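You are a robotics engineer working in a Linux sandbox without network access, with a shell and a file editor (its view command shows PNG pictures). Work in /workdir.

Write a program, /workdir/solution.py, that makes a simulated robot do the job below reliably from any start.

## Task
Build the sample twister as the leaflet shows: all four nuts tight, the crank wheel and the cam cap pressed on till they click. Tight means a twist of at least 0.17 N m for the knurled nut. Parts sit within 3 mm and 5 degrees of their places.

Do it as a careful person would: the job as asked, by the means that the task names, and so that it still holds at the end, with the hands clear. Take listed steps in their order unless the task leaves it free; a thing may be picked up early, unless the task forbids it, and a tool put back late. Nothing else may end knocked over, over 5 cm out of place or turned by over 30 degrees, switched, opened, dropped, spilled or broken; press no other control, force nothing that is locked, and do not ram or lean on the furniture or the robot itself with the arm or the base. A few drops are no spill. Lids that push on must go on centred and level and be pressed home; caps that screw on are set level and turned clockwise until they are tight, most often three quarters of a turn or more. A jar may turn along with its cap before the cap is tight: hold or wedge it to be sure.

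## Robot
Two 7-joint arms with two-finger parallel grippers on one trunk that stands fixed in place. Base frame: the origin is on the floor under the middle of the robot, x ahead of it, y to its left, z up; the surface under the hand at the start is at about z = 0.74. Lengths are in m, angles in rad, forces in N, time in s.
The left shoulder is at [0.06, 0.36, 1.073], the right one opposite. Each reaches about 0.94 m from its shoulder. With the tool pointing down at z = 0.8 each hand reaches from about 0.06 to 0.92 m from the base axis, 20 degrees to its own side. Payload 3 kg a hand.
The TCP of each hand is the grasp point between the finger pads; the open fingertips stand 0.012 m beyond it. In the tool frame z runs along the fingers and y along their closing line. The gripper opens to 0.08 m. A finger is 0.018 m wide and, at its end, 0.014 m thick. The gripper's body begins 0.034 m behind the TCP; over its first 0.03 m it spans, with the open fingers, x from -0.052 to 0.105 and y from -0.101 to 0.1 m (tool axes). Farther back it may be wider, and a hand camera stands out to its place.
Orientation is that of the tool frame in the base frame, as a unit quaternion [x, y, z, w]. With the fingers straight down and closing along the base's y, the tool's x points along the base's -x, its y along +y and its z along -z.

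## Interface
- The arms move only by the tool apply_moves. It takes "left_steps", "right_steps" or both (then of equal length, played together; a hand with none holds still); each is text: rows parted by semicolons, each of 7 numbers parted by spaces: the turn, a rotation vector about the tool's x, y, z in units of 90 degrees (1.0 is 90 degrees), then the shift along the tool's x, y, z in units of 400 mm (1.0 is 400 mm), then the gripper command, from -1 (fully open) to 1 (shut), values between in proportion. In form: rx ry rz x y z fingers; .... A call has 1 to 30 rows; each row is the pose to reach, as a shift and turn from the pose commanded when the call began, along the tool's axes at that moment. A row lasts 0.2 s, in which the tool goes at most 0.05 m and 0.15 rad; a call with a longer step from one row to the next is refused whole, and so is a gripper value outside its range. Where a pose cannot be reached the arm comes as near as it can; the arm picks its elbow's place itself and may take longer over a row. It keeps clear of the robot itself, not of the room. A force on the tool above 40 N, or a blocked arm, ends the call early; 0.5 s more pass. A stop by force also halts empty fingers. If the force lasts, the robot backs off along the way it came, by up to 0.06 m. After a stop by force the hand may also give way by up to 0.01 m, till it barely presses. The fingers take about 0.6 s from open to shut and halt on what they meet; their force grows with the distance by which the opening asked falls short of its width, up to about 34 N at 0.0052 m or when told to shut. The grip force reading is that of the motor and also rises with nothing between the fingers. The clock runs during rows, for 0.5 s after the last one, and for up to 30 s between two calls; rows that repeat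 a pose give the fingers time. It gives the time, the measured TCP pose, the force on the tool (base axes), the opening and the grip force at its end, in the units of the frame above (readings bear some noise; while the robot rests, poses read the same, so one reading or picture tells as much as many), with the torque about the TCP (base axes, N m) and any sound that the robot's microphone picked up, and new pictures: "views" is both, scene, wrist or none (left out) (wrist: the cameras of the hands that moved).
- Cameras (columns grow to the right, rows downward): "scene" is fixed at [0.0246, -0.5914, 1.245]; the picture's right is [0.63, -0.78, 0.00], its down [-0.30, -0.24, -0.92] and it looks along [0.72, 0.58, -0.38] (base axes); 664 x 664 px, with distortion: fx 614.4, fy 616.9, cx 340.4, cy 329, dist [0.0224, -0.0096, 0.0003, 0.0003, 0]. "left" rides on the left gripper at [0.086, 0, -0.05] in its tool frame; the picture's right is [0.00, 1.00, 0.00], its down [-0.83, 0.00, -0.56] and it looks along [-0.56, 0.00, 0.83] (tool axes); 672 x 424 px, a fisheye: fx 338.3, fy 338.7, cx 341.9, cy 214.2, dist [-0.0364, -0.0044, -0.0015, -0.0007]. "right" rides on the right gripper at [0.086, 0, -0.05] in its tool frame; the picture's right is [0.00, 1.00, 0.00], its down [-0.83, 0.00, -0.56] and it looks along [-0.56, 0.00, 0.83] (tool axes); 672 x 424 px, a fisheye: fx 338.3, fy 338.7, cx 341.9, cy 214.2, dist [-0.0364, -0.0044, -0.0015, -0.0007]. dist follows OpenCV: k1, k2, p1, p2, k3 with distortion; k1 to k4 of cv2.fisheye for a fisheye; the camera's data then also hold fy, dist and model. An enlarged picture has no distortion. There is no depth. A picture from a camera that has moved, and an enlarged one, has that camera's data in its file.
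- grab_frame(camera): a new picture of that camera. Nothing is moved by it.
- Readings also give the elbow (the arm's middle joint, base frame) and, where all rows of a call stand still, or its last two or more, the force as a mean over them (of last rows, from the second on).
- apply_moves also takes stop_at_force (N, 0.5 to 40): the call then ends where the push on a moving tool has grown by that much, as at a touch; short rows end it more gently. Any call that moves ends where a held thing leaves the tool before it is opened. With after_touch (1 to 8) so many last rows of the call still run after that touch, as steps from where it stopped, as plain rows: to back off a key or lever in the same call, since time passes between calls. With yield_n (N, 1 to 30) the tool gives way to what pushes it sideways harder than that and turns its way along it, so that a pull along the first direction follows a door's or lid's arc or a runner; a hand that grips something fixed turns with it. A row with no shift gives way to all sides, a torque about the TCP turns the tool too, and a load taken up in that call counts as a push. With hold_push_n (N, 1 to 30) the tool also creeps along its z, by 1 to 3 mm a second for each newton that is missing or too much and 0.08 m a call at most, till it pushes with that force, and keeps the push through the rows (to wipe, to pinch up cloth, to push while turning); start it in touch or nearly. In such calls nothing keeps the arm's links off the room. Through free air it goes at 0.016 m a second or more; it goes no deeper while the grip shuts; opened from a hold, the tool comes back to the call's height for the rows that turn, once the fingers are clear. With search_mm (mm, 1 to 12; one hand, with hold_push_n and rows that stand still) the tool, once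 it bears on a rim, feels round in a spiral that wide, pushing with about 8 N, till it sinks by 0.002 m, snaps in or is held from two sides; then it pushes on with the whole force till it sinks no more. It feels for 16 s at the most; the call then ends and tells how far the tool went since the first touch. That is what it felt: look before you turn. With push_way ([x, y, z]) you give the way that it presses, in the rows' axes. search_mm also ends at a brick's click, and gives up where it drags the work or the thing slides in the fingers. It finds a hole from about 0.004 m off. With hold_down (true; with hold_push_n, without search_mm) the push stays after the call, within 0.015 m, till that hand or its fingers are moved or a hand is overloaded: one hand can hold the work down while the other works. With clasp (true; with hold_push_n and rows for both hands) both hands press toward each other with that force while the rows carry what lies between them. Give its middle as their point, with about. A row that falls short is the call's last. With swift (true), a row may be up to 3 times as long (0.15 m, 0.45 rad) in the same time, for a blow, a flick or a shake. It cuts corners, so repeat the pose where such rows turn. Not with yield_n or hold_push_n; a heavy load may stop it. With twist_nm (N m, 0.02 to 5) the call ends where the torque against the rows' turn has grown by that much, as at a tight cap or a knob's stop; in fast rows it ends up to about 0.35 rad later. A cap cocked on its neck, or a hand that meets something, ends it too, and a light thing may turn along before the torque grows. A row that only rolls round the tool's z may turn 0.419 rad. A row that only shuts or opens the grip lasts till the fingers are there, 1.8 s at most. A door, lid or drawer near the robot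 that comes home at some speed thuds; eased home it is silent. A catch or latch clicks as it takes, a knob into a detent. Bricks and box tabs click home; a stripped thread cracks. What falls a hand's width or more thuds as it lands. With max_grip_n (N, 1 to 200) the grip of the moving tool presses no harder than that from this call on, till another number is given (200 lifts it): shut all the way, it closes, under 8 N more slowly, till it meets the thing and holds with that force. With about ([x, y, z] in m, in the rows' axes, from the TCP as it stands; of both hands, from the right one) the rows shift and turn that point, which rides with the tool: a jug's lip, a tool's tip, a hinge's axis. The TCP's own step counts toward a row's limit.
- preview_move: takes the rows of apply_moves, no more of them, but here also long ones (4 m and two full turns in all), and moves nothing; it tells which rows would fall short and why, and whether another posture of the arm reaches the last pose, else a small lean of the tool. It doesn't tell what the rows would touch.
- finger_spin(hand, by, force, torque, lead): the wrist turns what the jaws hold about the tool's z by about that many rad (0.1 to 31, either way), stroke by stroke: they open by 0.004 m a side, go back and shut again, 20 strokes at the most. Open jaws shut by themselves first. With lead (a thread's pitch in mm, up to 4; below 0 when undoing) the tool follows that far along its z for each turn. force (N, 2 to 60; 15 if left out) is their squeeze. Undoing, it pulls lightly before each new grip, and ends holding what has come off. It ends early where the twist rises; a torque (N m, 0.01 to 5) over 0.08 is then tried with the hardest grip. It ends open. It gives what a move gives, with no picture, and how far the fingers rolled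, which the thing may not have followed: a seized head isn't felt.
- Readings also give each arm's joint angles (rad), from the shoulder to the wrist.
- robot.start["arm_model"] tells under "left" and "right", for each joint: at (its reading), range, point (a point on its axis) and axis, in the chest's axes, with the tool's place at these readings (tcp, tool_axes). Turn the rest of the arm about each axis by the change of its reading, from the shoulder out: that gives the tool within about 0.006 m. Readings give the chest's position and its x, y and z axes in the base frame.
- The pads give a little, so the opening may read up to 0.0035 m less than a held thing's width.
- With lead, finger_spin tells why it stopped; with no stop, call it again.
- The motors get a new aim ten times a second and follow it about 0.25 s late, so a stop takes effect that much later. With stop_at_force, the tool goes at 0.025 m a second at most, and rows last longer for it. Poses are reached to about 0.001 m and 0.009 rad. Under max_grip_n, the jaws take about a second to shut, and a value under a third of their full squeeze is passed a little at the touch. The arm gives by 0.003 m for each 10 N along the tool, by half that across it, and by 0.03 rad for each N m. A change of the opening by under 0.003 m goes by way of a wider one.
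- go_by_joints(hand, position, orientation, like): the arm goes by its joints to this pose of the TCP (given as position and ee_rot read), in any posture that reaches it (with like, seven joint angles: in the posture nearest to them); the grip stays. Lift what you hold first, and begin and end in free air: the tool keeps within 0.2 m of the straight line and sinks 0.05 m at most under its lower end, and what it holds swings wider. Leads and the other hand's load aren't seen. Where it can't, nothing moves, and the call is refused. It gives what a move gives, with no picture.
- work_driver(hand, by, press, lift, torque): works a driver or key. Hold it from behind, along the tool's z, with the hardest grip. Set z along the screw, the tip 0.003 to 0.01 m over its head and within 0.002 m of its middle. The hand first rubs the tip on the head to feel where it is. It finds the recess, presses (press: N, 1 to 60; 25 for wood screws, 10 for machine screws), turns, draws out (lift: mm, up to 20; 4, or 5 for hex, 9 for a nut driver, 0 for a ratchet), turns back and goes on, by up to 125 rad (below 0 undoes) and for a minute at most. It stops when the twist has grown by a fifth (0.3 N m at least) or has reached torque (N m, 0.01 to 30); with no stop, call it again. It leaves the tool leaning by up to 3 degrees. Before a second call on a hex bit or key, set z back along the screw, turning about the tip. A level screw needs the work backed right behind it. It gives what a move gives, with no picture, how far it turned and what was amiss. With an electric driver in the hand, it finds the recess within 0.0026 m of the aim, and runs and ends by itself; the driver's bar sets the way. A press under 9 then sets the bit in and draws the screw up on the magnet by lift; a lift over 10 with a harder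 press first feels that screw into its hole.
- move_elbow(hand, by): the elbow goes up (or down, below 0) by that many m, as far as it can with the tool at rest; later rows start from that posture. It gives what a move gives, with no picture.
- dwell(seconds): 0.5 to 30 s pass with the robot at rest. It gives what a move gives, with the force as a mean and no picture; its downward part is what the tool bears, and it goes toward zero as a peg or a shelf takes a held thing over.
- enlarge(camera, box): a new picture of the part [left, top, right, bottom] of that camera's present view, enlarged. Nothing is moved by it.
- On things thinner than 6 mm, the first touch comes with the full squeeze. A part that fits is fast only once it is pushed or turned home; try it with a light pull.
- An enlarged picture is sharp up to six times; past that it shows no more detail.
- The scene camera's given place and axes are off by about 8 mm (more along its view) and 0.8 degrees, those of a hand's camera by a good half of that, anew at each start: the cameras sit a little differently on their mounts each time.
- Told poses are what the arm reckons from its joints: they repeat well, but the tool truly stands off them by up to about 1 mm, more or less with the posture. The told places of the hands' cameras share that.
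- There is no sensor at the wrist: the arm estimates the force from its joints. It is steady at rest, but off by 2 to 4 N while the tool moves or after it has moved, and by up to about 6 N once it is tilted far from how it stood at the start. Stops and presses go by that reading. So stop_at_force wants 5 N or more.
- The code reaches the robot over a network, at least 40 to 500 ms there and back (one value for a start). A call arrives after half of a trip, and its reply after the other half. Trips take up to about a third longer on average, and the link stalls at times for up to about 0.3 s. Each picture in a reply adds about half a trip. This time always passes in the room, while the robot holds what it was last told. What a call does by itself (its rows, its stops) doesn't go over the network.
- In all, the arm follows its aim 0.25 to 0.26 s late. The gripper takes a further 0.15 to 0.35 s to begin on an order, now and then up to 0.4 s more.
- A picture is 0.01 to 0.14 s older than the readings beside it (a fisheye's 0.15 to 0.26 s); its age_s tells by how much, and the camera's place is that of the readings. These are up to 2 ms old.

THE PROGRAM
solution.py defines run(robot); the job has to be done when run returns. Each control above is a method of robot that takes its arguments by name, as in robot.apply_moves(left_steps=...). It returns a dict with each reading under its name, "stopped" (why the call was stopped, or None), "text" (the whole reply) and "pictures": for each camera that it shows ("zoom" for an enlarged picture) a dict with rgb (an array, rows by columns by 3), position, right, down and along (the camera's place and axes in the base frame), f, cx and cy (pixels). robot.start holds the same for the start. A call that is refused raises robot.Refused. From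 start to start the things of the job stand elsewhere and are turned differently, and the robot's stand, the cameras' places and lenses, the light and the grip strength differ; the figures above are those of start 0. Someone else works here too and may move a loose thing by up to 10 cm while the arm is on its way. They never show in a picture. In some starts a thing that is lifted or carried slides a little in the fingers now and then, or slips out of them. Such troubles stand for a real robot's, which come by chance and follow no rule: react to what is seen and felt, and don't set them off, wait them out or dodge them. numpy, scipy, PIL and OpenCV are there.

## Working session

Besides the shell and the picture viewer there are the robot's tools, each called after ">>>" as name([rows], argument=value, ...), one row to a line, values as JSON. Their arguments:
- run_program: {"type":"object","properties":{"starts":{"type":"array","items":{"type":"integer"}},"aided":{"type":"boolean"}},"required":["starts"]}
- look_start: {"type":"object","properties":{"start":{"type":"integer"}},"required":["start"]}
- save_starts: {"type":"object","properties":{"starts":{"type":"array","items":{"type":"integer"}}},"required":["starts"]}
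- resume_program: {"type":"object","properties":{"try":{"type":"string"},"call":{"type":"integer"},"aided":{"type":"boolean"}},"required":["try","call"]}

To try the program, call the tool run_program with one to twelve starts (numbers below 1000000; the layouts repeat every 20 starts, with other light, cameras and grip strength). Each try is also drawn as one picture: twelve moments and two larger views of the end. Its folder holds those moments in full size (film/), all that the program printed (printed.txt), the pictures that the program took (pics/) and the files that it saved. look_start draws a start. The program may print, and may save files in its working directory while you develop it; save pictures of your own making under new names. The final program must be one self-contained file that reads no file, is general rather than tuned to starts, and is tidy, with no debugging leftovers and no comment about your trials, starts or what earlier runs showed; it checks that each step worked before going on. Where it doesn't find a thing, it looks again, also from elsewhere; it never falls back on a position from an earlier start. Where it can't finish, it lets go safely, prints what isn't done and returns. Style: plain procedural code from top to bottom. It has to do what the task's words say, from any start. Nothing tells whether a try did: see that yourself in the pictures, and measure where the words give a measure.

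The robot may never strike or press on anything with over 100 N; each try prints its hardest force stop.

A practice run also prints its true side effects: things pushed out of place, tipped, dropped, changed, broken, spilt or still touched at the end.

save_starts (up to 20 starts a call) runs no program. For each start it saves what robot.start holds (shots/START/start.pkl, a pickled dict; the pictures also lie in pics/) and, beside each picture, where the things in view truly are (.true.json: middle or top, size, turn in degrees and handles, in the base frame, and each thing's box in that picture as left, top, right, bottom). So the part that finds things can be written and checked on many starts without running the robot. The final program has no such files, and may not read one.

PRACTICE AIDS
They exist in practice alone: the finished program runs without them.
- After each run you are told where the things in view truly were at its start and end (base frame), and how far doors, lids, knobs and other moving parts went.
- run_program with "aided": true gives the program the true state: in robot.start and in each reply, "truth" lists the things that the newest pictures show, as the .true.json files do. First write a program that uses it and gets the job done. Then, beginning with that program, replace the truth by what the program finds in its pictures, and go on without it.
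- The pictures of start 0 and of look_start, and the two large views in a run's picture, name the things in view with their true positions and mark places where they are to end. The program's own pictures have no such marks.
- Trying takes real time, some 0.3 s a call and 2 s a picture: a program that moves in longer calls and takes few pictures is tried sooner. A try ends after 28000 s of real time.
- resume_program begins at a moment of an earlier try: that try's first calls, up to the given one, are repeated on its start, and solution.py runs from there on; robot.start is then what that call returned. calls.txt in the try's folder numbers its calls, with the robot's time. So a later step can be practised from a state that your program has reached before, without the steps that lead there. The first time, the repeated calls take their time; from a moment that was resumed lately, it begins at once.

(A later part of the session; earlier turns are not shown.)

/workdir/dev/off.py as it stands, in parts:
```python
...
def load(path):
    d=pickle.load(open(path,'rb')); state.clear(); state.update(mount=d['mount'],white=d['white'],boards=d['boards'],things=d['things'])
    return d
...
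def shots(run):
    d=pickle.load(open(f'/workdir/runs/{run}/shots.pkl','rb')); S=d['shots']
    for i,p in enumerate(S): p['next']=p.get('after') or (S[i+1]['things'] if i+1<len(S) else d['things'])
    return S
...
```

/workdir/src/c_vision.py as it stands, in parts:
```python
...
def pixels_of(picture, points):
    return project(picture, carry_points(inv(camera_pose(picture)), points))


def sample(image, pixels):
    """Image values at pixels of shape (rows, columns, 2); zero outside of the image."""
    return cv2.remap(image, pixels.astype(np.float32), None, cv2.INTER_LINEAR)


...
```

```bash
cd /workdir; cat src/d_find.py src/e_bed.py
```

```text
# ---------------------------------------------------------------- looking over the bench

CLEAR = TABLE + 140      # with the TCP this high, an empty hand clears all that is on the bench


def wrist_turn(hand, T):
    """A pose's yaw, counted from the middle of the range that the wrist can turn through."""
    return wrap(hand_yaw(T) + 65 * SIDE[hand])


def route(hand, here, goal, clear=CLEAR):
    """The way up, across above everything on the bench, and down to goal."""
    if norm(goal[:2, 3] - here[:2, 3]) < 15 and norm(to_vector(inv(here) @ goal)[3:]) < 8:
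        return [goal]
    turn = wrist_turn(hand, goal) - wrist_turn(hand, here)
    up, over = (raised(T, max(0, clear - T[2, 3])) for T in (here, goal))
    return [up, hand_pose((up + over)[:3, 3] / 2, hand_yaw(here) + turn / 2), over, goal]


def travel(hand, goal, rest=0, clear=CLEAR):
    return move(hand, *route(hand, tool(hand), goal, clear), rest=rest)


def rest_pose(hand):
    return hand_pose((560, 330 * SIDE[hand], TABLE + 320))


def take_turn(hand):
    """Sends the other hand out of the way."""
    other = HANDS[hand == "left"]
    if norm(tool(other)[:3, 3] - rest_pose(other)[:3, 3]) > 20:
        travel(other, rest_pose(other))


def view_pose(centre, distance, yaw=0, lean=0):
    """The tool pose from which the camera has centre in the middle of its view."""
    turn = hand_pose((0, 0, 0), yaw, lean)
    return pose(centre - carry_points(turn @ CAMERA, (0, 0, distance))) @ turn


def look_from(hand, T, centre=None, radius=None):
    take_turn(hand)
    travel(hand, T, rest=3)
    return take_picture(hand, centre, radius)


def bench_map(picture, image, height):
    """An image laid flat on a level plane, 2 mm a cell, and the places of its cells."""
    cells = np.stack(np.meshgrid(np.arange(500, 960, 2.0), np.arange(-560, 600, 2.0), [height]), -1)[:, :, 0]
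    return sample(image, pixels_of(picture, cells)), cells


def balance_white(picture):
    """The green bench top is the largest and least red thing in view, so it sets the colour cast."""
    flat, _ = bench_map(picture, tints(picture), TABLE)
    flat = flat[flat[..., 2] > 3.5]
    green = np.median(flat[flat[:, 0] < np.percentile(flat[:, 0], 45)], 0)
    state["white"][picture["hand"]] = green - np.float32((*TINTS["green"], 0))


def find_boards(overviews):
    """Each hand's overview shows the wooden board on its side."""
    state["boards"] = []
    for hand, picture in overviews.items():
        wood, cells = bench_map(picture, colour_mask(picture, "wood"), TABLE + BOARD)
        wood = (wood > 0.5) & (cells[..., 1] * SIDE[hand] > 0)
        wood = cv2.morphologyEx(wood.astype(np.uint8), cv2.MORPH_OPEN, np.ones((3, 3), np.uint8))
        count, labels, stats, _ = cv2.connectedComponentsWithStats(wood)
        if count > 1:
            largest = 1 + stats[1:, cv2.CC_STAT_AREA].argmax()
            middle, size, yaw = cv2.minAreaRect(cells[labels == largest][:, :2].astype(np.float32))
            state["boards"].append({"hand": hand, "pose": pose((*middle, TABLE + BOARD), rot("z", yaw)),
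                                    "half": np.array(size) / 2 + 1})


def survey_bench():
    overviews = {hand: look_from(hand, hand_pose((600, 220 * SIDE[hand], TABLE + 330))) for hand in HANDS}
    for picture in overviews.values():
        balance_white(picture)
    find_boards(overviews)


def start_up(robot):
    state.clear()
    state.update(robot=robot, readings=dict(robot.start), heard="", things=[], boards=[], white={},
                 mount={hand: np.eye(4) for hand in HANDS}, fingers={hand: 80.0 for hand in HANDS},
                 lens={hand: robot.start["pictures"][hand] for hand in HANDS})


# ---------------------------------------------------------------- finding and following the parts

PARTS = {"right": ["block", "block", "shaft", "cover", "cover", "nut", "nut", "nut", "nut", "wheel"],
         "left": ["slide", "lever", "jaw", "cap", "spring"]}
ENOUGH = {"shaft": 0.3, "spring": 0.22}      # edge support that counts as seen, where it is not 0.45


def seen_well(thing):
    return thing["support"] > ENOUGH.get(thing["kind"], 0.45)


def detect(kind, picture, centre, radius, others, slack=ON_BENCH):
    """Upright parts of a kind that the picture shows round centre, the best seen first."""
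    found = []
    for T in guess_poses(kind, picture, centre, radius, 8):
        thing = new_thing(kind, T, slack)
        fit([thing], [picture], others)
        colour = colour_support(thing, picture, others)
        if seen_well(thing) and colour > 0.55:
            found.append((thing["support"] + 0.5 * colour, thing))
    chosen = []
    for _, thing in sorted(found, key=lambda entry: -entry[0]):
        if not any(overlap(thing, other) for other in chosen + list(others)):
            chosen.append(thing)
    return chosen


def inner_points(thing):
    """Points well inside of the solids of a thing, in the base frame."""
    return carry_points(thing["pose"], [a + share * (b - a) for _, a, b, _ in solids(SHAPES[thing["kind"]])
                                        for share in (0.25, 0.5, 0.75)])


def inside(shape, points, margin=0.0):
    """Which points lie in the solids of a shape, grown by margin."""
    within = np.zeros(len(points), bool)
    for form, a, b, radius in shape:
        if form in BOXES:
            within |= ((points > a - margin) & (points < b + margin)).all(1)
        elif form in RODS:
            height = norm(b - a)
            along = (points - a) @ (b - a) / height
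            within |= (abs(along - height / 2) < height / 2 + margin) & (
                norm(points - a - along[:, None] * (b - a) / height, axis=1) < radius + margin)
    return within


def overlap(one, other):
    return any(inside(SHAPES[a["kind"]], carry_points(inv(a["pose"]), inner_points(b))).mean() > 0.2
               for a, b in ((one, other), (other, one)))


def others_than(*things):
    return [other for other in state["things"] if not any(other is thing for thing in things)]


def survey_board(board):
    """Finds the parts on a board, and from five views of them the camera's seat on the hand."""
    hand, centre = board["hand"], board["pose"][:3, 3] + 10 * Z
    views = [(290, 0, -10), (270, 60 * SIDE[hand], 0), (270, -60 * SIDE[hand], 0)]
    pictures = [look_from(hand, view_pose(centre, *view), centre, 180) for view in views]
    parts = []
    for kind in dict.fromkeys(PARTS[hand]):
        if kind not in AXIS_HEIGHT:
            found = detect(kind, pictures[0], centre, 160, parts, ON_BENCH + (0, 0, 8, 0, 0, 0))
            parts += found[:PARTS[hand].count(kind)]
    for part in parts:
        eye, place = camera_pose(pictures[0])[:3, 3], part["pose"][:3, 3]
        place = eye + (place - eye) * (TABLE + BOARD - eye[2]) / (place[2] - eye[2])
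        place[2] = bench_height(place)[0]
        part.update(pose=pose(place, rot("z", yaw_of(part["pose"]))), slack=ON_BENCH * (3, 3, 1, 1, 1, 1))
    if len(parts) < 3:
        return False
    fit(parts, pictures, reaches=(12, 10, 8, 6, 4, 2.5, 1.2, 0.7), wobble=0.3, calibrate=True)
    parts = [dict(part, slack=ON_BENCH) for part in parts if seen_well(part)]
    if len(parts) < 3:
        state["mount"][hand] = np.eye(4)
        return False
    middle = np.mean([part["pose"][:3, 3] for part in parts], 0) * (0, 1, 1) + (min(centre[0], 740), 0, 10)
    near = [look_from(hand, view_pose(middle, 175, yaw), middle, 110) for yaw in (-90 * SIDE[hand], 0)]
    fit(parts, pictures + near, wobble=0.3, calibrate=True)
    for picture in pictures:
        for kind in dict.fromkeys(PARTS[hand]):
            missing = PARTS[hand].count(kind) - sum(part["kind"] == kind for part in parts)
            if missing:
                parts += detect(kind, picture, centre, 170, parts)[:missing]
    state["things"] += parts
    return True


def follow(thing, picture, others, radius, riders=()):
    """Fits a thing to a picture that should show it. False if it is not within radius of its place."""
    trial = dict(thing)
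    fit([trial], [picture], [*others, *riders])
    if trial["support"] < 0.6 or norm(trial["pose"][:3, 3] - thing["pose"][:3, 3]) > 3:
        found = detect(thing["kind"], picture, thing["pose"][:3, 3], radius, others)
        trial = max([trial] + found[:1], key=lambda t: t["support"])
    if seen_well(trial):
        thing.update(pose=trial["pose"], support=trial["support"])
    return seen_well(trial)


@cache
def own_surface(kind):
    return np.vstack([outline(SHAPES[kind], 1e4 * way, 3)[0] for way in (Z, (X + Y) / 2)])


def surface_points(thing):
    return np.vstack([carry_points(thing["pose"], own_surface(thing["kind"])), inner_points(thing)])


def collides(T, width, things, margin=1.0):
    """Whether the hand at pose T, with its fingers open to width, would touch a thing or the bench."""
    shape = gripper_shape(width)
    tips = carry_points(T, corners(shape))
    if (tips[:, 2] < bench_height(tips) + margin).any():
        return True
    near = [thing for thing in things if norm(thing["pose"][:2, 3] - T[:2, 3]) < 320]
    return any(inside(shape, carry_points(inv(T), surface_points(thing)), margin).any()
               or inside(SHAPES[thing["kind"]], carry_points(inv(thing["pose"]), tips), margin).any()
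               for thing in near)


# ---------------------------------------------------------------- step 1: the bed

# Where the hands can hold the bed: by the front rail, the abutment, the end rail or a stud.
BED_HOLDS = ([("left", hand_pose((-66, -44.5, 30), yaw), 30) for yaw in (0, 180)]
             + [("left", hand_pose((-11.5, 0, 36), 0), 46)]
             + [("left", hand_pose((-134, -20, 30 + lean / 10), 90, lean), 30) for lean in (0, 12, 24)]
             + [("right", hand_pose((125, -30, 72), yaw), 30) for yaw in (0, 180)]
             + [("right", hand_pose((125, -30, 72), 90, lean), 30) for lean in (12, 24)])
BED_DRAG = 95.0          # the mean distance of the bed's friction from its middle


def bed_riders():
    return [thing for thing in state["things"] if thing.get("fitted")]


def put_bed(T):
    """Notes a new pose of the bed and of all that is fitted to it."""
    change = T @ inv(state["bed"]["pose"])
    for thing in [state["bed"]] + bed_riders():
        thing["pose"] = change @ thing["pose"]


def locate_bed(hand):
    """Measures the bed's pose. Where it is not in its last place, looks for it from all sides."""
    bed = state["bed"]
    for shift, yaw in ((0, 0), (0, 55), (0, -55), (130, 0), (-130, 0), (130, -55), (-130, 55)):
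        centre = bed["pose"][:3, 3] + (0, shift, 20)
        view = view_pose(np.minimum(centre, (770, 900, 900)), 290, yaw, -10)
        picture = look_from(hand, view, centre, 190)
        trial = dict(bed, slack=ON_BENCH)
        if follow(trial, picture, others_than(bed, *bed_riders()), 130, bed_riders()):
            put_bed(trial["pose"])
            return
    raise Stuck("the bed is not to be seen")


def bed_obstacles():
    """Points on the boards' edges and on the loose parts."""
    square = np.vstack([np.c_[np.linspace(-1, 1, 30), np.full(30, s)][:, ::order] for s in (-1, 1) for order in (1, -1)])
    points = [carry_points(b["pose"], np.c_[square * b["half"], np.zeros(len(square))]) for b in state["boards"]]
    return np.vstack(points + [surface_points(t)[::5] for t in others_than(state["bed"], *bed_riders())])


def bed_miss(T):
    """How far the bed's ends are from their places. It belongs across the bench between the boards,
    with its tall studs near the front, out of the way of the hand that fetches the blocks."""
    middle = np.mean([b["pose"][1, 3] - SIDE[b["hand"]] * b["half"].min() for b in state["boards"]])
    off = carry_points(T, [(-95, 0, 0), (95, 0, 0)])[:, :2] - [(665, middle + 100), (643, middle - 90)]
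    return np.hypot(np.maximum(off[:, 0], -1.5 * off[:, 0]), 0.5 * off[:, 1]).sum()


def plan_drag():
    """The straight pull on one of the bed's holds that takes it nearest to its place, as bed poses."""
    start, obstacles = state["bed"]["pose"], bed_obstacles()

    def room(T):
        return (abs(carry_points(inv(T), obstacles)[:, :2]) - (145, 52)).max(1).min()

    best, least, least_room = None, bed_miss(start) - 8, min(8, room(start))
    for hand, hold, width in BED_HOLDS:
        if abs(wrap(hand_yaw(start @ hold) + 30 * SIDE[hand])) > 115:
            continue
        if collides(start @ hold, width, others_than(state["bed"])):
            continue
        homeward = (shoulder(hand) - (start @ hold)[:3, 3]) * (1, 1, 0)
        for heading in range(-42, 43, 6):
            step, path = 6 * rot("z", heading) @ homeward / norm(homeward), [start]
            by_friction = abs(step @ (start @ hold)[:3, 1]) < 3.5
            while (len(path) < (9 if by_friction else 36) and within_reach(hand, path[-1] @ hold)
                   and room(path[-1]) >= least_room):
                if bed_miss(path[-1]) < least - 1:
                    best, least = (hand, hold, width, list(path)), bed_miss(path[-1])
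                grip = (path[-1] @ hold)[:3, 3]
                arm = (grip - path[-1][:3, 3]) * (1, 1, 0)
                turn = np.degrees(np.cross(arm, step)[2] / (BED_DRAG ** 2 + arm @ arm))
                path.append(pose(grip + step, rot("z", turn)) @ pose(-grip) @ path[-1])
    return best


def draw_bed_near():
    """Slides the bed, which is too heavy to lift, to where both hands can work on it."""
    hand = "left"
    for _ in range(12):
        locate_bed(hand)
        plan = plan_drag() if bed_miss(state["bed"]["pose"]) > 28 else None
        if plan is None:
            break
        hand, hold, width, path = plan
        take_turn(hand)
        set_fingers(hand, width)
        travel(hand, raised(path[0] @ hold, 35))
        if not move(hand, path[0] @ hold, step=5, stop_at_force=8) and set_fingers(hand, 0) > 2:
            rise = 2 * (hand == "right")
            if not move(hand, *[raised(T @ hold, rise) for T in path[1:]]):
                ease_off(hand, raised(path[-1] @ hold, rise))
            put_bed(min(path, key=lambda T: norm((T @ hold - tool(hand))[:2, 3])))
        set_fingers(hand, width)
        move(hand, raised(tool(hand), 35))
    if bed_miss(state["bed"]["pose"]) > 90:
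        raise Stuck("the bed could not be drawn within reach")
```

```bash
cd /workdir; cat src/f_handle.py src/g_build.py; for f in hooks.py common.py exp.py off.py v.py lg.sh t2.py; do echo "#### $f"; cat dev/$f; done
```

```text
# ---------------------------------------------------------------- picking up and carrying

# How each part is gripped: the TCP in the part's frame, the hand's yaws there with the best one
# first, the width between the pads, and the fingers' opening on their way to it and from it.
GRIPS = {
    "block": ((0, 0, 34), (90, 270), 20, 34),
    "cover": ((0, 0, 24), (90, 270), 20, 34),
    "shaft": ((0, 0, 5), (180, 0), 14, 30),
    "nut": ((0, 0, 14.5), (90,), 24.4, 38),
    "wheel": ((6.2, 0, 5), (180,), 58, 74),
    "slide": ((0, 0, 34), (0, 180), 58, 74),
    "spring": ((0, 0, 7), (0,), 19.2, 32),
    "jaw": ((0, -2.8, 18.5), (90, 270), 50, 64),
    "lever": ((0, 0, 16), (90, 270), 30, 44),
    "cap": ((0, 0, 16), (90,), 18, 32),
}
CLOSE_UP = np.array([6, 6, 0.7, 0.15, 0.15, 6])
IN_FINGERS = np.array([3, 0.4, 3, 0.4, 4, 0.6])      # in the tool's axes


def reach_of(kind):
    """The radius of a ball round a part's origin that holds all of it."""
    return norm(outline(SHAPES[kind], 1e4 * Z, 5)[0], axis=1).max()


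def choose_grip(hand, part):
    """The tool pose for picking a part up, and the part's pose in the tool frame then."""
    place, yaws, _, width = GRIPS[part["kind"]]
    choices = []
    for rank, yaw in enumerate(yaws):
        for twin in range(0, 360, LOOKS[part["kind"]][2] or 15):
            grip = hand_pose(place, yaw)
            T = part["pose"] @ pose(turn=rot("z", twin)) @ grip
            choices.append((max(abs(wrap(hand_yaw(T) + 15 * SIDE[hand])), 20) + 100 * rank, T, inv(grip)))
    for _, T, held in sorted(choices, key=lambda choice: choice[0]):
        if not collides(T, width, others_than(part)):
            return T, held
    return None, None


def pick_up(hand, part):
    """Looks at a part from close by, grips it and lifts it. False if it is not in the hand then."""
    kind = part["kind"]
    _, _, thickness, width = GRIPS[kind]
    T, _ = choose_grip(hand, part)
    if T is None:
        raise RuntimeError("no grip on the " + kind)
    set_fingers(hand, width)
    picture = look_from(hand, raised(T, 60), part["pose"][:3, 3], reach_of(kind) + 25)
    part["slack"] = CLOSE_UP
    if not follow(part, picture, others_than(part)):
        return False
    T, held = choose_grip(hand, part)
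    log('close', brief(part))
    move(hand, raised(T, 30), rest=1)
    if move(hand, T, step=5, stop_at_force=8) or abs(set_fingers(hand, 0) - thickness + 1) > 3.5:
        set_fingers(hand, width)
        move(hand, raised(tool(hand), 40))
        return False
    part["held"] = held
    move(hand, raised(tool(hand), 20), step=10)
    return holding(hand, part)


def holding(hand, part):
    return abs(opening(hand) - GRIPS[part["kind"]][2] + 1) < 4


def find_again(hand, part, around):
    part.pop("held", None)
    set_fingers(hand, 80)
    found = search(hand, part["kind"], around, others_than(part))
    if found is None:
        raise RuntimeError(f"a {part['kind']} is not to be found")
    log('found', brief(found))
    part.update(found)


def fetch(hand, part):
    for _ in range(5):
        if pick_up(hand, part):
            return
        log('pick failed')
        find_again(hand, part, part["pose"][:3, 3])
    raise RuntimeError(f"a {part['kind']} could not be picked up")


# ---------------------------------------------------------------- setting parts on their seats

# For each part: how far from its seat it first meets something, how far from it the push ends,
# and where it is held, from its seat, for the camera to see both.
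SEATING = {
    "block": (80, 8, (0, 0, 108)),
    "shaft": (15.5, 0.5, (0, 0, 45)),
    "cover": (36, 4.5, (0, 0, 62)),
    "nut": (14, 6, (0, 0, 28)),
    "wheel": (15, 0.5, (-35, 0, 80)),
    "slide": (11, 0, (20, 0, 45)),
    "spring": (51, 4, (0, 65, 62)),
    "jaw": (16, 0.5, (0, 0, 40)),
    "lever": (26, 0.5, (0, 0, 42)),
    "cap": (13, 0.5, (0, 0, 30)),
}


def sight(hand, part, base, seat):
    """Brings a part near its seat on base and measures both in one picture. False if it was lost."""
    for _ in range(3):
        travel(hand, base["pose"] @ pose(SEATING[part["kind"]][2]) @ seat @ inv(part["held"]), rest=3)
        if not holding(hand, part):
            return False
        part["pose"] = tool(hand) @ part["held"]
        picture = take_picture(hand, (2 * part["pose"] + base["pose"] @ seat)[:3, 3] / 3, 90)
        to_part = abs(part["held"][:3, :3].T)
        part["slack"] = np.r_[to_part @ IN_FINGERS[:3], to_part @ IN_FINGERS[3:]]
        trial = dict(base, slack=CLOSE_UP)
        fit([part, trial], [picture], others_than(part, base))
        log('sight', brief(part), brief(trial), 'slid', to_vector(inv(tool(hand)) @ part["pose"] @ inv(part["held"])), 'base', to_vector(inv(base["pose"]) @ trial["pose"]))
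        part["held"] = inv(tool(hand)) @ part["pose"]
        if seen_well(trial):
            put_bed(trial["pose"] @ inv(base["pose"]) @ state["bed"]["pose"])
            return True
        locate_bed(hand)
    raise RuntimeError("the bed is not to be seen")


def push_along(hand, way, distance):
    """Goes slowly along a way till it has gone the distance or sticks. Tells what is left."""
    start = tool(hand)[:3, 3]
    left = distance
    for _ in range(6):
        limit = 8 if distance - left < 8 else 12
        move(hand, pose(way * left) @ tool(hand), step=2, stop_at_force=limit)
        before, left = left, distance - (tool(hand)[:3, 3] - start) @ way
        if before - left < 0.7 or left < 1:
            break
    return left


def line_up(hand, T, way):
    """Comes to T along a way in ever shorter moves, each of which makes up for the last one's error."""
    for distance, step in ((11, 20), (4, 4), (0, 2)):
        move(hand, pose(-distance * way) @ T, step=step)


def way_on(part, goal):
    return -goal[:3, 0] if part["kind"] == "wheel" else -Z


def slip_on(hand, part, goal):
    """Leads a part onto its seat. If it sticks on the way, draws it back and returns False."""
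    entry, gap, _ = SEATING[part["kind"]]
    T, way = goal @ inv(part["held"]), way_on(part, goal)
    before = pose(-(entry + 14) * way) @ T
    move(hand, raised(before, max(0, tool(hand)[2, 3] - before[2, 3])))
    line_up(hand, pose(-(entry + 3) * way) @ T, way)
    log('off aim', to_vector(inv(pose(-(entry + 3) * way) @ T) @ tool(hand)))
    left = push_along(hand, way, (T - tool(hand))[:3, 3] @ way - gap)
    log('left', round(left, 1), 'off aim', to_vector(inv(pose(-gap * way) @ T) @ tool(hand)))
    if left > 2.5 and holding(hand, part):
        move(hand, pose(-(entry + 14 - gap - left) * way) @ tool(hand), step=10)
    return left <= 2.5 and holding(hand, part)


def let_go(hand, part):
    set_fingers(hand, GRIPS[part["kind"]][3])
    del part["held"]
    move(hand, raised(tool(hand), 60), step=20, rest=3)


def check_seat(hand, part, base, seat):
    """Whether a part that has just been let go is seen on its seat."""
    part.update(pose=base["pose"] @ seat, slack=np.array([2, 2, 3, 2, 2, 3.0]))
    if part["kind"] == "spring":
        travel(hand, view_pose(part["pose"][:3, 3], 170, yaw_of(base["pose"]) + 90), rest=3)
    picture = take_picture(hand, part["pose"][:3, 3], 90)
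    trial = dict(base, slack=CLOSE_UP)
    fit([part, trial], [picture], others_than(part, base))
    log('check', brief(part), brief(trial), to_vector(inv(trial["pose"] @ seat) @ part["pose"]), colour_support(part, picture))
    part["pose"] = base["pose"] @ inv(trial["pose"]) @ part["pose"]
    part["fitted"] = True
    return True


def press_home(hand, way):
    """Pushes ever harder till the click is heard."""
    for limit in (12, 15, 18, 22):
        if not state["heard"]:
            move(hand, pose(8 * way) @ tool(hand), step=1, stop_at_force=limit)
    return bool(state["heard"])


def tighten(hand):
    """Runs a nut down its thread till the twist has risen well over what is asked."""
    for _ in range(6):
        if command("finger_spin", hand=hand, by=31, force=22, torque=0.3, lead=1.0)["stopped"]:
            return True
    return False


def mount(hand, part, base, place):
    """Fetches a part and fits it at a place on base."""
    seat, kind = pose(place), part["kind"]
    log('=====', kind)
    for _ in range(6):
        if "held" not in part:
            fetch(hand, part)
        if sight(hand, part, base, seat):
            state["heard"] = ""
            goal = base["pose"] @ seat
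            if slip_on(hand, part, goal):
                if kind == "nut":
                    tighten(hand)
                if kind in ("wheel", "cap"):
                    log('click', press_home(hand, way_on(part, goal)))
                let_go(hand, part)
                check_seat(hand, part, base, seat)
                return
        if not holding(hand, part):
            log('LOST')
            find_again(hand, part, tool(hand)[:3, 3])
    raise RuntimeError(f"a {kind} does not go on")


# ---------------------------------------------------------------- the leaflet's steps

STEPS = ([("right", "block", "bed", (x, 0, DECK)) for x in (60, 125)]
         + [("right", "shaft", "bed", (92.5, 0, 60))]
         + [("right", "cover", "bed", (x, 0, 60)) for x in (60, 125)]
         + [("right", "nut", "bed", (x, y, 82)) for x, y in STUDS]
         + [("right", "wheel", "bed", (154.8, 0, 60)),
            ("left", "slide", "bed", (-91.8, -11.1, DECK)),
            ("left", "spring", "bed", (-35.8, 0, 25.8)),
            ("left", "jaw", "slide", (0, 4.2, 36)),
            ("left", "lever", "slide", (0, PIN, 39.1)),
            ("left", "cap", "slide", (0, PIN, 52.5))])


def next_part(hand, kind):
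    """The loose part of a kind that lies nearest to the robot and to the bed."""
    loose = [t for t in state["things"] if t["kind"] == kind and not t.get("fitted")]
    if not loose:
        loose = [new_thing(kind, pose((740, 300 * SIDE[hand], TABLE)))]
        find_again(hand, loose[0], loose[0]["pose"][:3, 3])
        state["things"] += loose
    return min(loose, key=lambda t: t["pose"][0, 3] + SIDE[hand] * t["pose"][1, 3])


def prepare():
    survey_bench()
    for board in state["boards"]:
        if not survey_board(board):
            raise RuntimeError("the parts are not to be seen")
    state["bed"] = search("left", "bed", np.array([830, 40, TABLE]), state["things"])
    state["things"].append(state["bed"])
    draw_bed_near()


def build(steps):
    for hand, kind, base, place in steps:
        base = next(t for t in state["things"] if t["kind"] == base)
        mount(hand, next_part(hand, kind), base, place)
#### hooks.py


import pickle, time, traceback
np.set_printoptions(precision=2, suppress=True, linewidth=200)
SHOTS = []
LOG = open('log.txt', 'w')
def log(*a):
    print(f"[{state.get('calls', 0)} t={state['readings']['t']:.0f}]", *a, file=LOG, flush=True)
_take = take_picture
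def take_picture(hand, centre=None, radius=None):
    p = _take(hand, centre, radius); SHOTS.append(p); state['calls'] = state.get('calls', 0) + 1
    p['things'] = [dict(t) for t in state['things']]; p['mount'] = state['mount'][hand].copy()
    log('picture', len(SHOTS) - 1, hand); return p
_command = command
def command(control, **arguments):
    r = _command(control, **arguments); state['calls'] = state.get('calls', 0) + 1
    h = arguments.get('hand') or ('left' if 'left_steps' in arguments else 'right')
    T = tool(h); R = state['readings']
    extra = {k: v for k, v in arguments.items() if 'steps' not in k and k != 'hand'}
    known = ('stopped', 'text', 't', 'pictures', 'truth', 'right_mean force')
    more = {k: v for k, v in r.items() if k not in known and not k.startswith(('left_', 'right_', 'chest', 'left joints', 'right joints', 'stops so', 'stopped in'))}
    log('   ', control if control != 'apply_moves' else '', h[0], T[:3, 3], f"yaw={hand_yaw(T):.1f} F={R[h+'_force']} M={R[h+'_ft_torque']} w={opening(h):.1f} gf={R[h+'_grip_force']}", extra or '', more or '', (r['stopped'] or '').replace('stopped in ','').replace('the force on the tool ','')[:70])
    return r
def truth():
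    out = {}
    for cam in ('scene', 'left', 'right'):
        r = state['robot'].grab_frame(camera=cam)
        for t in r.get('truth') or []:
            out[(t['name'], tuple(t['centre']))] = t
    return list(out.values())
def strip(p): return {k: ({} if k == 'cache' else v) for k, v in p.items()}
def dump(name='shots.pkl', **more):
    pickle.dump(dict(shots=[strip(p) for p in SHOTS], mount=state['mount'], white=state['white'], boards=state['boards'], things=state['things'], **more), open(name, 'wb'))
def brief(t):
    T = t['pose']; return f"{t['kind']}({T[0,3]:.1f},{T[1,3]:.1f},{T[2,3]:.1f},{yaw_of(T):.1f}|{t.get('support',0):.2f})"
def save(name):
    keep = {k: v for k, v in state.items() if k not in ('robot', 'readings', 'overviews')}
    keep['readings'] = {k: v for k, v in state['readings'].items() if k not in ('pictures', 'truth')}
    pickle.dump(keep, open(f'state_{name}.pkl', 'wb')); print(name, state['calls'], end='; ')
def restore(robot, path):
    state.update(pickle.load(open('/workdir/runs/' + path, 'rb')), robot=robot)
    state.setdefault('readings', dict(robot.start))
_fit = fit
def fit(things, pictures, *a, **k):
    _fit(things, pictures, *a, **k)
    if len(pictures) == 1 and len(things) > 1: pictures[0]['after'] = [dict(t) for t in things] + [dict(t) for t in (a[0] if a else ())]

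class Spy:
    """logs every truth entry that is new"""
    def __init__(self, robot): self._r = robot; self.start = robot.start; self.Refused = robot.Refused; self.seen = set(); self.quiet = True; self.note(robot.start)
    def note(self, r):
        new = []
        for t in r.get('truth') or []:
            key = (t['name'], tuple(round(c * 1000) for c in t['centre']), t['yaw'], t['tilt'])
            if not any(k[0] == key[0] and norm(np.subtract(k[1], key[1])) < 2.5 and abs(wrap(k[2] - key[2])) < 3 and abs(k[3] - key[3]) < 2 for k in self.seen):
                self.seen.add(key); new.append(f"{t['name'].split()[-1]}{key[1]} y{t['yaw']:.0f} t{t['tilt']}")
        if new and 'readings' in state: log('TRUTH', '; '.join(new))
    def __getattr__(self, name):
        def call(**k):
            r = getattr(self._r, name)(**k)
            if r.get('pictures'): self.note(r)
            return r
        return call
#### common.py
def fitted(kind):
    return [t for t in state['things'] if t['kind'] == kind and t.get('fitted')][0]
def run(robot):
    t0 = time.time()
    try:
        main(Spy(robot))
        print('done', end=' ')
    except Exception:
        log(traceback.format_exc())
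        print(traceback.format_exc()[-200:])
    print(round(time.time() - t0), 's')
    dump()
#### exp.py
def tighten(hand): return True
def main(robot):
    start_up(robot)
    prepare()
    build(STEPS)
#### off.py
import glob,pickle,sys,time
exec(compile(''.join(open(f).read() for f in sorted(glob.glob('/workdir/src/[a-y]_*.py'))),'lib','exec'))
sys.path.insert(0,'/workdir/dev')
from sheet import sheet
np.set_printoptions(precision=2, suppress=True, linewidth=200)
NAME={'twister bed':'bed','bearing block':'block','bearing cover':'cover','twister shaft':'shaft','tailstock slide':'slide','tailstock spring':'spring','brass jaw':'jaw','cam lever':'lever','knurled nut':'nut','red crank wheel':'wheel','black cam cap':'cap'}
def load(path):
    d=pickle.load(open(path,'rb')); state.clear(); state.update(mount=d['mount'],white=d['white'],boards=d['boards'],things=d['things'])
    return d
def true_thing(t):
    k=NAME[t['name']]; c=np.array(t['centre'])*1000; yaw=t['yaw']+{'shaft':-90,'spring':90,'wheel':90}.get(k,0)
    z=740 if k=='bed' else 749+AXIS_HEIGHT.get(k,0)
    off={'shaft':(7,0,0),'wheel':(-21.75,0,0),'lever':(0,25.7,0)}.get(k,(0,0,0))
    return new_thing(k,pose((c[0],c[1],z),rot('z',yaw))@pose(off))
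def draw(p,things,others=()):
    im=p['rgb'].copy()
    for t in things:
        P,_=visible_edges(t,p,list(things)+list(others),1.5)
        if len(P)<5: continue
        m=match_edges(t,p,list(things)+list(others),1.2)
        hit=((abs(m['found'])<max(0.55,1.2/m['scale']))&(m['strength']>0)).any(1)
        for u,g in zip(pixels_of(p,carry_points(t['pose'],P)),hit): cv2.circle(im,tuple(int(v*16) for v in u),20,(0,255,0) if g else (255,0,0),-1,cv2.LINE_AA,4)
    return im
def show(ims,cols=3,size=600,labels=None): sheet(ims,'/workdir/pics/a.png',cols,size,labels)
def load004():
    import json
    S=pickle.load(open('/workdir/runs/004_start0/shots.pkl','rb')); st=json.load(open('/workdir/dev/dims.json'))
    d=load('/workdir/runs/007_start0/cal.pkl'); last=None; vid=-1
    for h in HANDS: state['mount'][h]=from_vector(np.array(st['cam'][h][:6]))
    for p in S:
        p['first']= last is None or np.abs(last-p['tcp']).max()>1e-3
        vid+=p['first']; last=p['tcp']; T=p['tcp'].copy(); T[:3,3]*=1000; v=st['view'][str(vid)]
        p.update(told=pose(v[:3])@pose(np.array(p['position'])*1000,Rotation.from_matrix(np.c_[p['right'],p['down'],p['along']]).as_matrix())@from_vector(np.r_[0,0,0,np.array(v[3:])*0.1]),tool=T,opening=80,shift=np.zeros(3),cache={})
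    TH={k:new_thing(k,pose(np.array(o['p'][:3])+(0,0,AXIS_HEIGHT.get(k,0)),rot('z',o['p'][3]))) for k,o in st['obj'].items()}
    return S,TH
def refit(kind,build,d,groups,fixed=(),reaches=(1.5,1,0.7,0.5,0.5),wobble=0.3):
    """groups: list of (thing, pictures, others); fits the dict d of dimensions with the poses"""
    keys=[k for k in d if k not in fixed]
    for reach in reaches:
        SHAPES[kind]=build(d); rows=[];F=[];Wt=[]
        pics=[(gi,p) for gi,g in enumerate(groups) for p in g[1]]; n=len(keys)+6*len(groups)+3*len(pics)
        for j,(gi,p) in enumerate(pics):
            th,_,oth=groups[gi]; m=match_edges(th,p,oth,reach)
            if not m: continue
            eye=carry_points(inv(th['pose']),camera_pose(p)[:3,3]); sp=1.5 if reach<2 else 2.5
            P,_=outline(SHAPES[kind],eye,sp); V,_=visible_edges(th,p,oth,sp)
            idx=np.array([np.argmin(abs(P-v).sum(1)) for v in V]); R=np.zeros((len(V),n))
            for i,k in enumerate(keys):
                for e in (1e-4,-1e-4):
                    P2,_=outline(build({**d,k:d[k]+e}),eye,sp)
                    if len(P2)==len(P): R[:,i]=((P2-P)[idx]*m['by_thing'][:,:3]).sum(1)/e; break
            R[:,len(keys)+6*gi:][:,:6]=m['by_thing']; R[:,len(keys)+6*len(groups)+3*j:][:,:3]=m['by_shift']
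            rows.append(R);F.append(m['found']);Wt.append(m['strength'])
        J=np.vstack(rows);F=np.vstack(F);Wt=np.vstack(Wt)
        K=np.concatenate([np.ones(len(keys))]+[1/(g[0]['slack']*0.3+1e-4)**2 for g in groups]+[np.full(3*len(pics),1/wobble**2)])
        mv=np.r_[np.zeros(len(keys)+6*len(groups)),np.concatenate([p['shift'] for _,p in pics])]; c=np.zeros(n)
        for sh in (1,.7,.5,.4,.3,.3):
            near=1/(1+((F-(J@c)[:,None])/(sh*max(reach,0.7)))**2)**2; w=4*near*near*Wt/((near*Wt).sum(1,keepdims=True)+1e-9)
            c=np.linalg.solve((J.T*w.sum(1))@J+np.diag(K),J.T@(w*F).sum(1)-K*mv)
        for i,k in enumerate(keys): d[k]+=c[i]
        for gi,g in enumerate(groups): g[0]['pose']=g[0]['pose']@from_vector(c[len(keys)+6*gi:][:6])
        for j,(_,p) in enumerate(pics): p['shift']=p['shift']+c[len(keys)+6*len(groups)+3*j:][:3]
    SHAPES[kind]=build(d)
    print(kind,{k:round(float(v),2) for k,v in d.items()},[round(edge_support([m for m in [match_edges(groups[gi][0],p,groups[gi][2],1.2)] if m]),2) for gi,p in pics])
def shots(run):
    d=pickle.load(open(f'/workdir/runs/{run}/shots.pkl','rb')); S=d['shots']
    for i,p in enumerate(S): p['next']=p.get('after') or (S[i+1]['things'] if i+1<len(S) else d['things'])
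    return S
def near(p,kind,place):
    return dict(min([t for t in p['next'] if t['kind']==kind],key=lambda t:norm(t['pose'][:3,3]-place)))
#### v.py
exec(open('/workdir/dev/off.py').read())
# v.py run idx idx ... : draws the things as they stood after each picture's fit
d=load(f'runs/{sys.argv[1]}/shots.pkl'); S=d['shots']; ims=[]
raw='raw' in sys.argv
for i in [int(a) for a in sys.argv[2:] if a!='raw']:
    p=S[i]; i%=len(S); state['mount'][p['hand']]=p['mount'] if i>12 or len(S)<12 else d['mount'][p['hand']]
    ims.append(p['rgb'] if raw else draw(p,p.get('after') or (S[i+1]['things'] if i+1<len(S) else d['things'])))
show(ims,min(3,len(ims)),672)
#### lg.sh
#!/bin/bash
# lg.sh RUN : the log without plain moves
grep -v "^\[[0-9]* t=[0-9]*\]      [rl] .*gf=[-0-9.]* *\({'stop_at_force': [0-9]*}\)\? *$" /workdir/runs/$1/log.txt | sed -e "s/{'by': 31[^}]*}//; s/{'stop_at_force': \([0-9]*\)}/S\1/; s/(right hand)//; s/(left hand)//; s/changed by as much.*/chg/; s/ M=\[[^]]*\]//; s/  */ /g" | cut -c1-${2:-200}
#### t2.py
exec(open('/workdir/dev/off.py').read())
import json
for k in range(20):
    d=load('runs/007_start0/cal.pkl')
    seen={}
    for h in HANDS:
        for t in json.load(open(f'shots/{k}/pics/000_{h}.true.json'))['things']: seen[t['name'],tuple(t['centre'])]=t
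    tr=[true_thing(t) for t in seen.values()]; state['things']=tr; state['bed']=[t for t in tr if t['kind']=='bed'][0]
    sl=[t for t in tr if t['kind']=='slide'][0]; sh=[t for t in tr if t['kind']=='shaft'][0]
    state['boards']=[dict(hand='left',pose=sl['pose']@pose((-51,76,0)),half=np.array([123.,139])),dict(hand='right',pose=sh['pose']@pose((14,100,-15)),half=np.array([123.,139]))]
    out=[];t0=time.time()
    for i in range(6):
        T=state['bed']['pose']; out.append(f"({T[0,3]:.0f},{T[1,3]:.0f},{yaw_of(T):.0f})")
        p=plan_drag() if bed_miss(T)>22 else None
        if not p: break
        out.append(f"h{p[1][0,3]:.0f}/{hand_yaw(T@p[1]):.0f}"); put_bed(p[3][-1])
    print(k,*out,round(bed_miss(T)),f'{time.time()-t0:.1f}s')
```

View /workdir/start0/pics/000_scene.png

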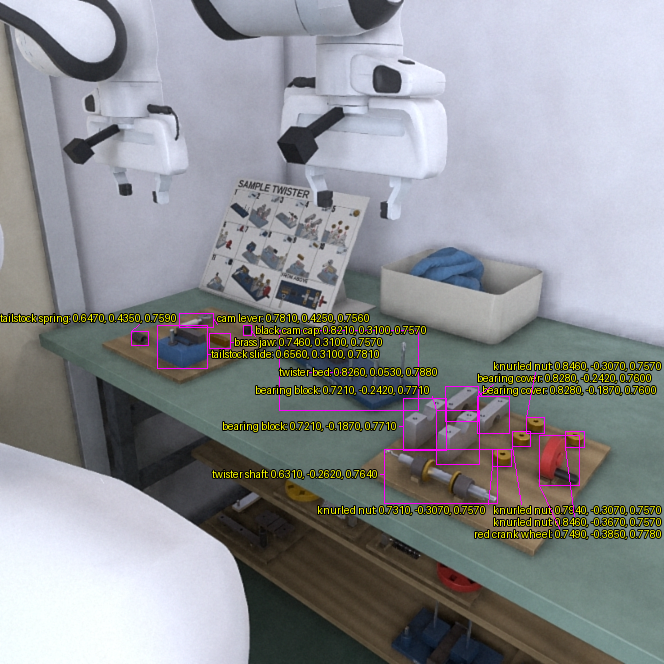

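```bash
cd /workdir; ls runs | tr '\n' ' '; grep -rn -i "preview\|fall short\|would" runs/003_start0/printed.txt | head -8 | cut -c1-600; cat dev/sheet.py; python3 - <<'E'
exec(open('/workdir/dev/off.py').read())
ims=[]
for k in (0,3,11,18):
    d=load(f'runs/007_start{k}/shots.pkl'); S=d['shots']; out=None
    cells = np.stack(np.meshgrid(np.arange(450, 1250, 3.0), np.arange(-900, 900, 3.0), [740.]), -1)[:, :, 0]
    a=[sample(p['rgb'],pixels_of(p,cells)) for p in S[:2]]
    im=np.where((cells[...,1:2]>0)==(S[0]['hand']=='left'),a[0],a[1]).copy()
    for x in range(500,1250,100): im[:,(x-450)//3]//=2
    for y in range(-800,900,100): im[(y+900)//3]//=2
    ims.append(im[::-1])
cv2.imwrite('pics/a.png',np.hstack(ims)[...,::-1])
E
```

```text
002_start0 003_start0 004_start0 005_start0 006_start0 007_start0 007_start1 007_start11 007_start15 007_start18 007_start2 007_start3 007_start5 007_start6 007_start8 008_start0 008_start1 008_start6 009_start0 010_start0 011_start0 012_start0 013_start0 014_start0 015_start0 016_start0 017_start0 018_start1 018_start10 018_start11 018_start12 018_start2 018_start3 018_start4 018_start5 018_start6 018_start7 018_start8 018_start9 import sys,pickle
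from PIL import Image,ImageDraw
def sheet(ims,out,cols=3,size=672,labels=None):
    rows=(len(ims)+cols-1)//cols
    hh=int(size*max(m.shape[0]/m.shape[1] for m in ims))
    W=Image.new('RGB',(cols*size,rows*hh))
    for i,m in enumerate(ims):
        m=Image.fromarray(m); m=m.resize((size,int(size*m.size[1]/m.size[0])),Image.LANCZOS)
        if labels: ImageDraw.Draw(m).text((4,4),str(labels[i]),fill=(255,255,0))
        W.paste(m,((i%cols)*size,(i//cols)*hh))
    W.save(out)
if __name__=='__main__':
    S=pickle.load(open(sys.argv[1],'rb')); 
    sel=sys.argv[2].split(',')
    idx=[int(s) for s in sel] if sel[0].isdigit() else [i for i,s in enumerate(S) if s['tag'] in sel]
    sheet([S[i]['rgb'] for i in idx],'/workdir/pics/a.png',int(sys.argv[3]),int(sys.argv[4]),idx)
```

View /workdir/pics/a.png

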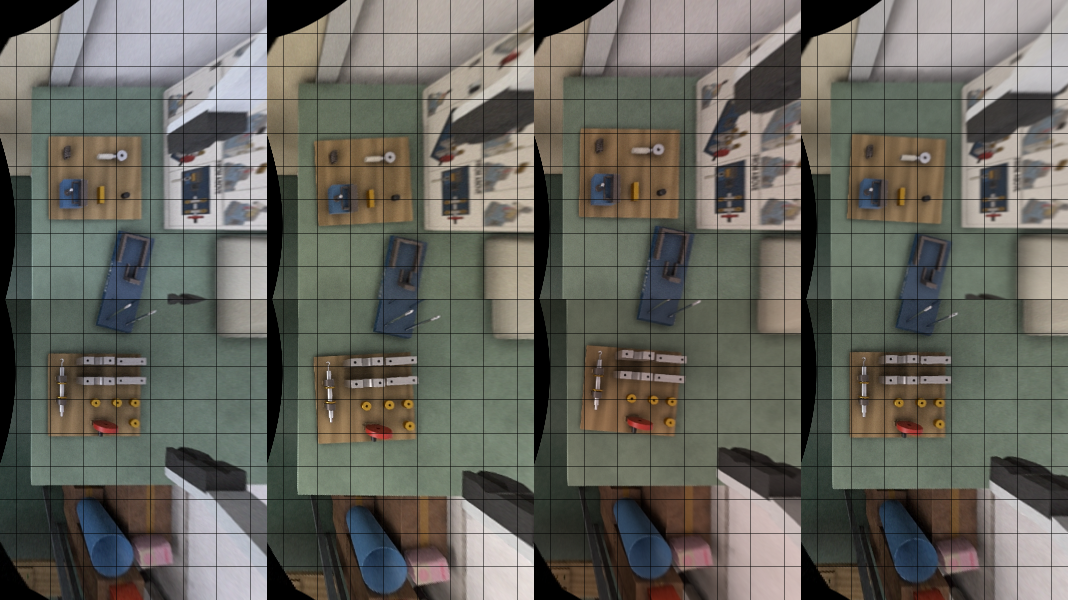

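```bash
cd /workdir; ls runs/003_start0; head -c 2500 runs/003_start0/printed.txt; echo; grep -n -i preview -r runs/*/calls.txt | head -5 | cut -c1-300
```

```text
calls.txt
film
film.png
pics
printed.txt
shots.pkl
solution.py
every row is in reach
 t=2.1 p=[0.762, 0.3305, 1.0127] e=[  0.07 -29.91  -0.26] F=[0.3, -0.2, 0.2] M=[0.14, 0.13, -0.08] w=0.0799 gf=0.0 stop=None {}
t: 2.1
left_position: [0.762, 0.3305, 1.0127]
left_ee_rot: [0.002, 0.966, 0.0, 0.258]
left_force: [0.3, -0.2, 0.2]
left_ft_torque: [0.14, 0.13, -0.08]
left_grip_width: 0.0799
left_grip_force: 0.0
left_joint angles: [0.044, 0.337, -0.002, 1.965, -0.063, 0.316, 0.091]
left_elbow: [0.2419, 0.3519, 1.344]
right_position: [0.5613, -0.1706, 1.12]
right_ee_rot: [0.001, 1.0, 0.0, 0.0]
right_force: [0.7, -0.3, 1.3]
right_ft_torque: [0.02, -0.01, -0.15]
right_grip_width: 0.0799
right_grip_force: 0.0
right_joint angles: [0.274, -0.07, 0.086, 2.023, 0.007, 1.189, 0.358]
right_elbow: [0.1159, -0.337, 1.394]
left joints allow a turn about the tool's z of: [4.363, -2.618]
chest position: [0.0003, 0.0002, 1.0729]
chest axes: [[1.0, 0.0, -0.0002], [0.0, 1.0, -0.0001], [0.0002, 0.0001, 1.0]]
{'position': array([0.6614, 0.3302, 1.0127]), 'right': array([0.0021, 1.    , 0.0024]), 'down': array([ 0.4347, -0.0031,  0.9006]), 'along': array([ 9.006e-01, -8.000e-04, -4.347e-01]), 'f': 338.3, 'cx': 341.9, 'cy': 214.2, 'fy': 338.7, 'dist': array([-0.0364, -0.0044, -0.0015, -0.0007]), 'model': 'fisheye', 'age_s': 0.207, 'tag': 'leaflet', 'hand': 'left', 'tcp': array([[-0.86682724,  0.00386507,  0.49859361,  0.762     ],
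       [ 0.00386507,  0.999992  , -0.00103228,  0.3305    ],
       [-0.49859361,  0.00103228, -0.86683525,  1.0127    ],
       [ 0.        ,  0.        ,  0.        ,  1.        ]]), 'width': 0.0799, 'q': [0.044, 0.337, -0.002, 1.965, -0.063, 0.316, 0.091]}
{'position': array([0.6613, 0.3301, 1.0127]), 'right': array([0.0017, 1.    , 0.0025]), 'down': array([ 0.4345, -0.003 ,  0.9007]), 'along': array([ 9.007e-01, -4.000e-04, -4.345e-01]), 'f': 722.5, 'cx': 341.0, 'cy': 333.8, 'age_s': 0.216, 'tag': 'leaflet', 'hand': 'left', 'tcp': array([[-0.86682724,  0.00386507,  0.49859361,  0.762     ],
       [ 0.00386507,  0.999992  , -0.00103228,  0.3305    ],
       [-0.49859361,  0.00103228, -0.86683525,  1.0127    ],
       [ 0.        ,  0.        ,  0.        ,  1.        ]]), 'width': 0.0799, 'q': [0.044, 0.337, -0.002, 1.965, -0.063, 0.316, 0.091]}
{'position': array([0.6613, 0.3301, 1.0128]), 'right': array([0.0017, 1.    , 0.0025]), 'down': array([ 0.4345, -0.003 ,  0.9007]), 'along': array([ 9.007e-01, -4.000e-04, -4.345e-01]), 'f': 378.1, 'cx': 810.7, 'cy': 810.7, 'age_s': 0.225, 'tag': 'leaflet', 'hand': 'left', '
runs/003_start0/calls.txt:1:1 0.2 s preview_move
```

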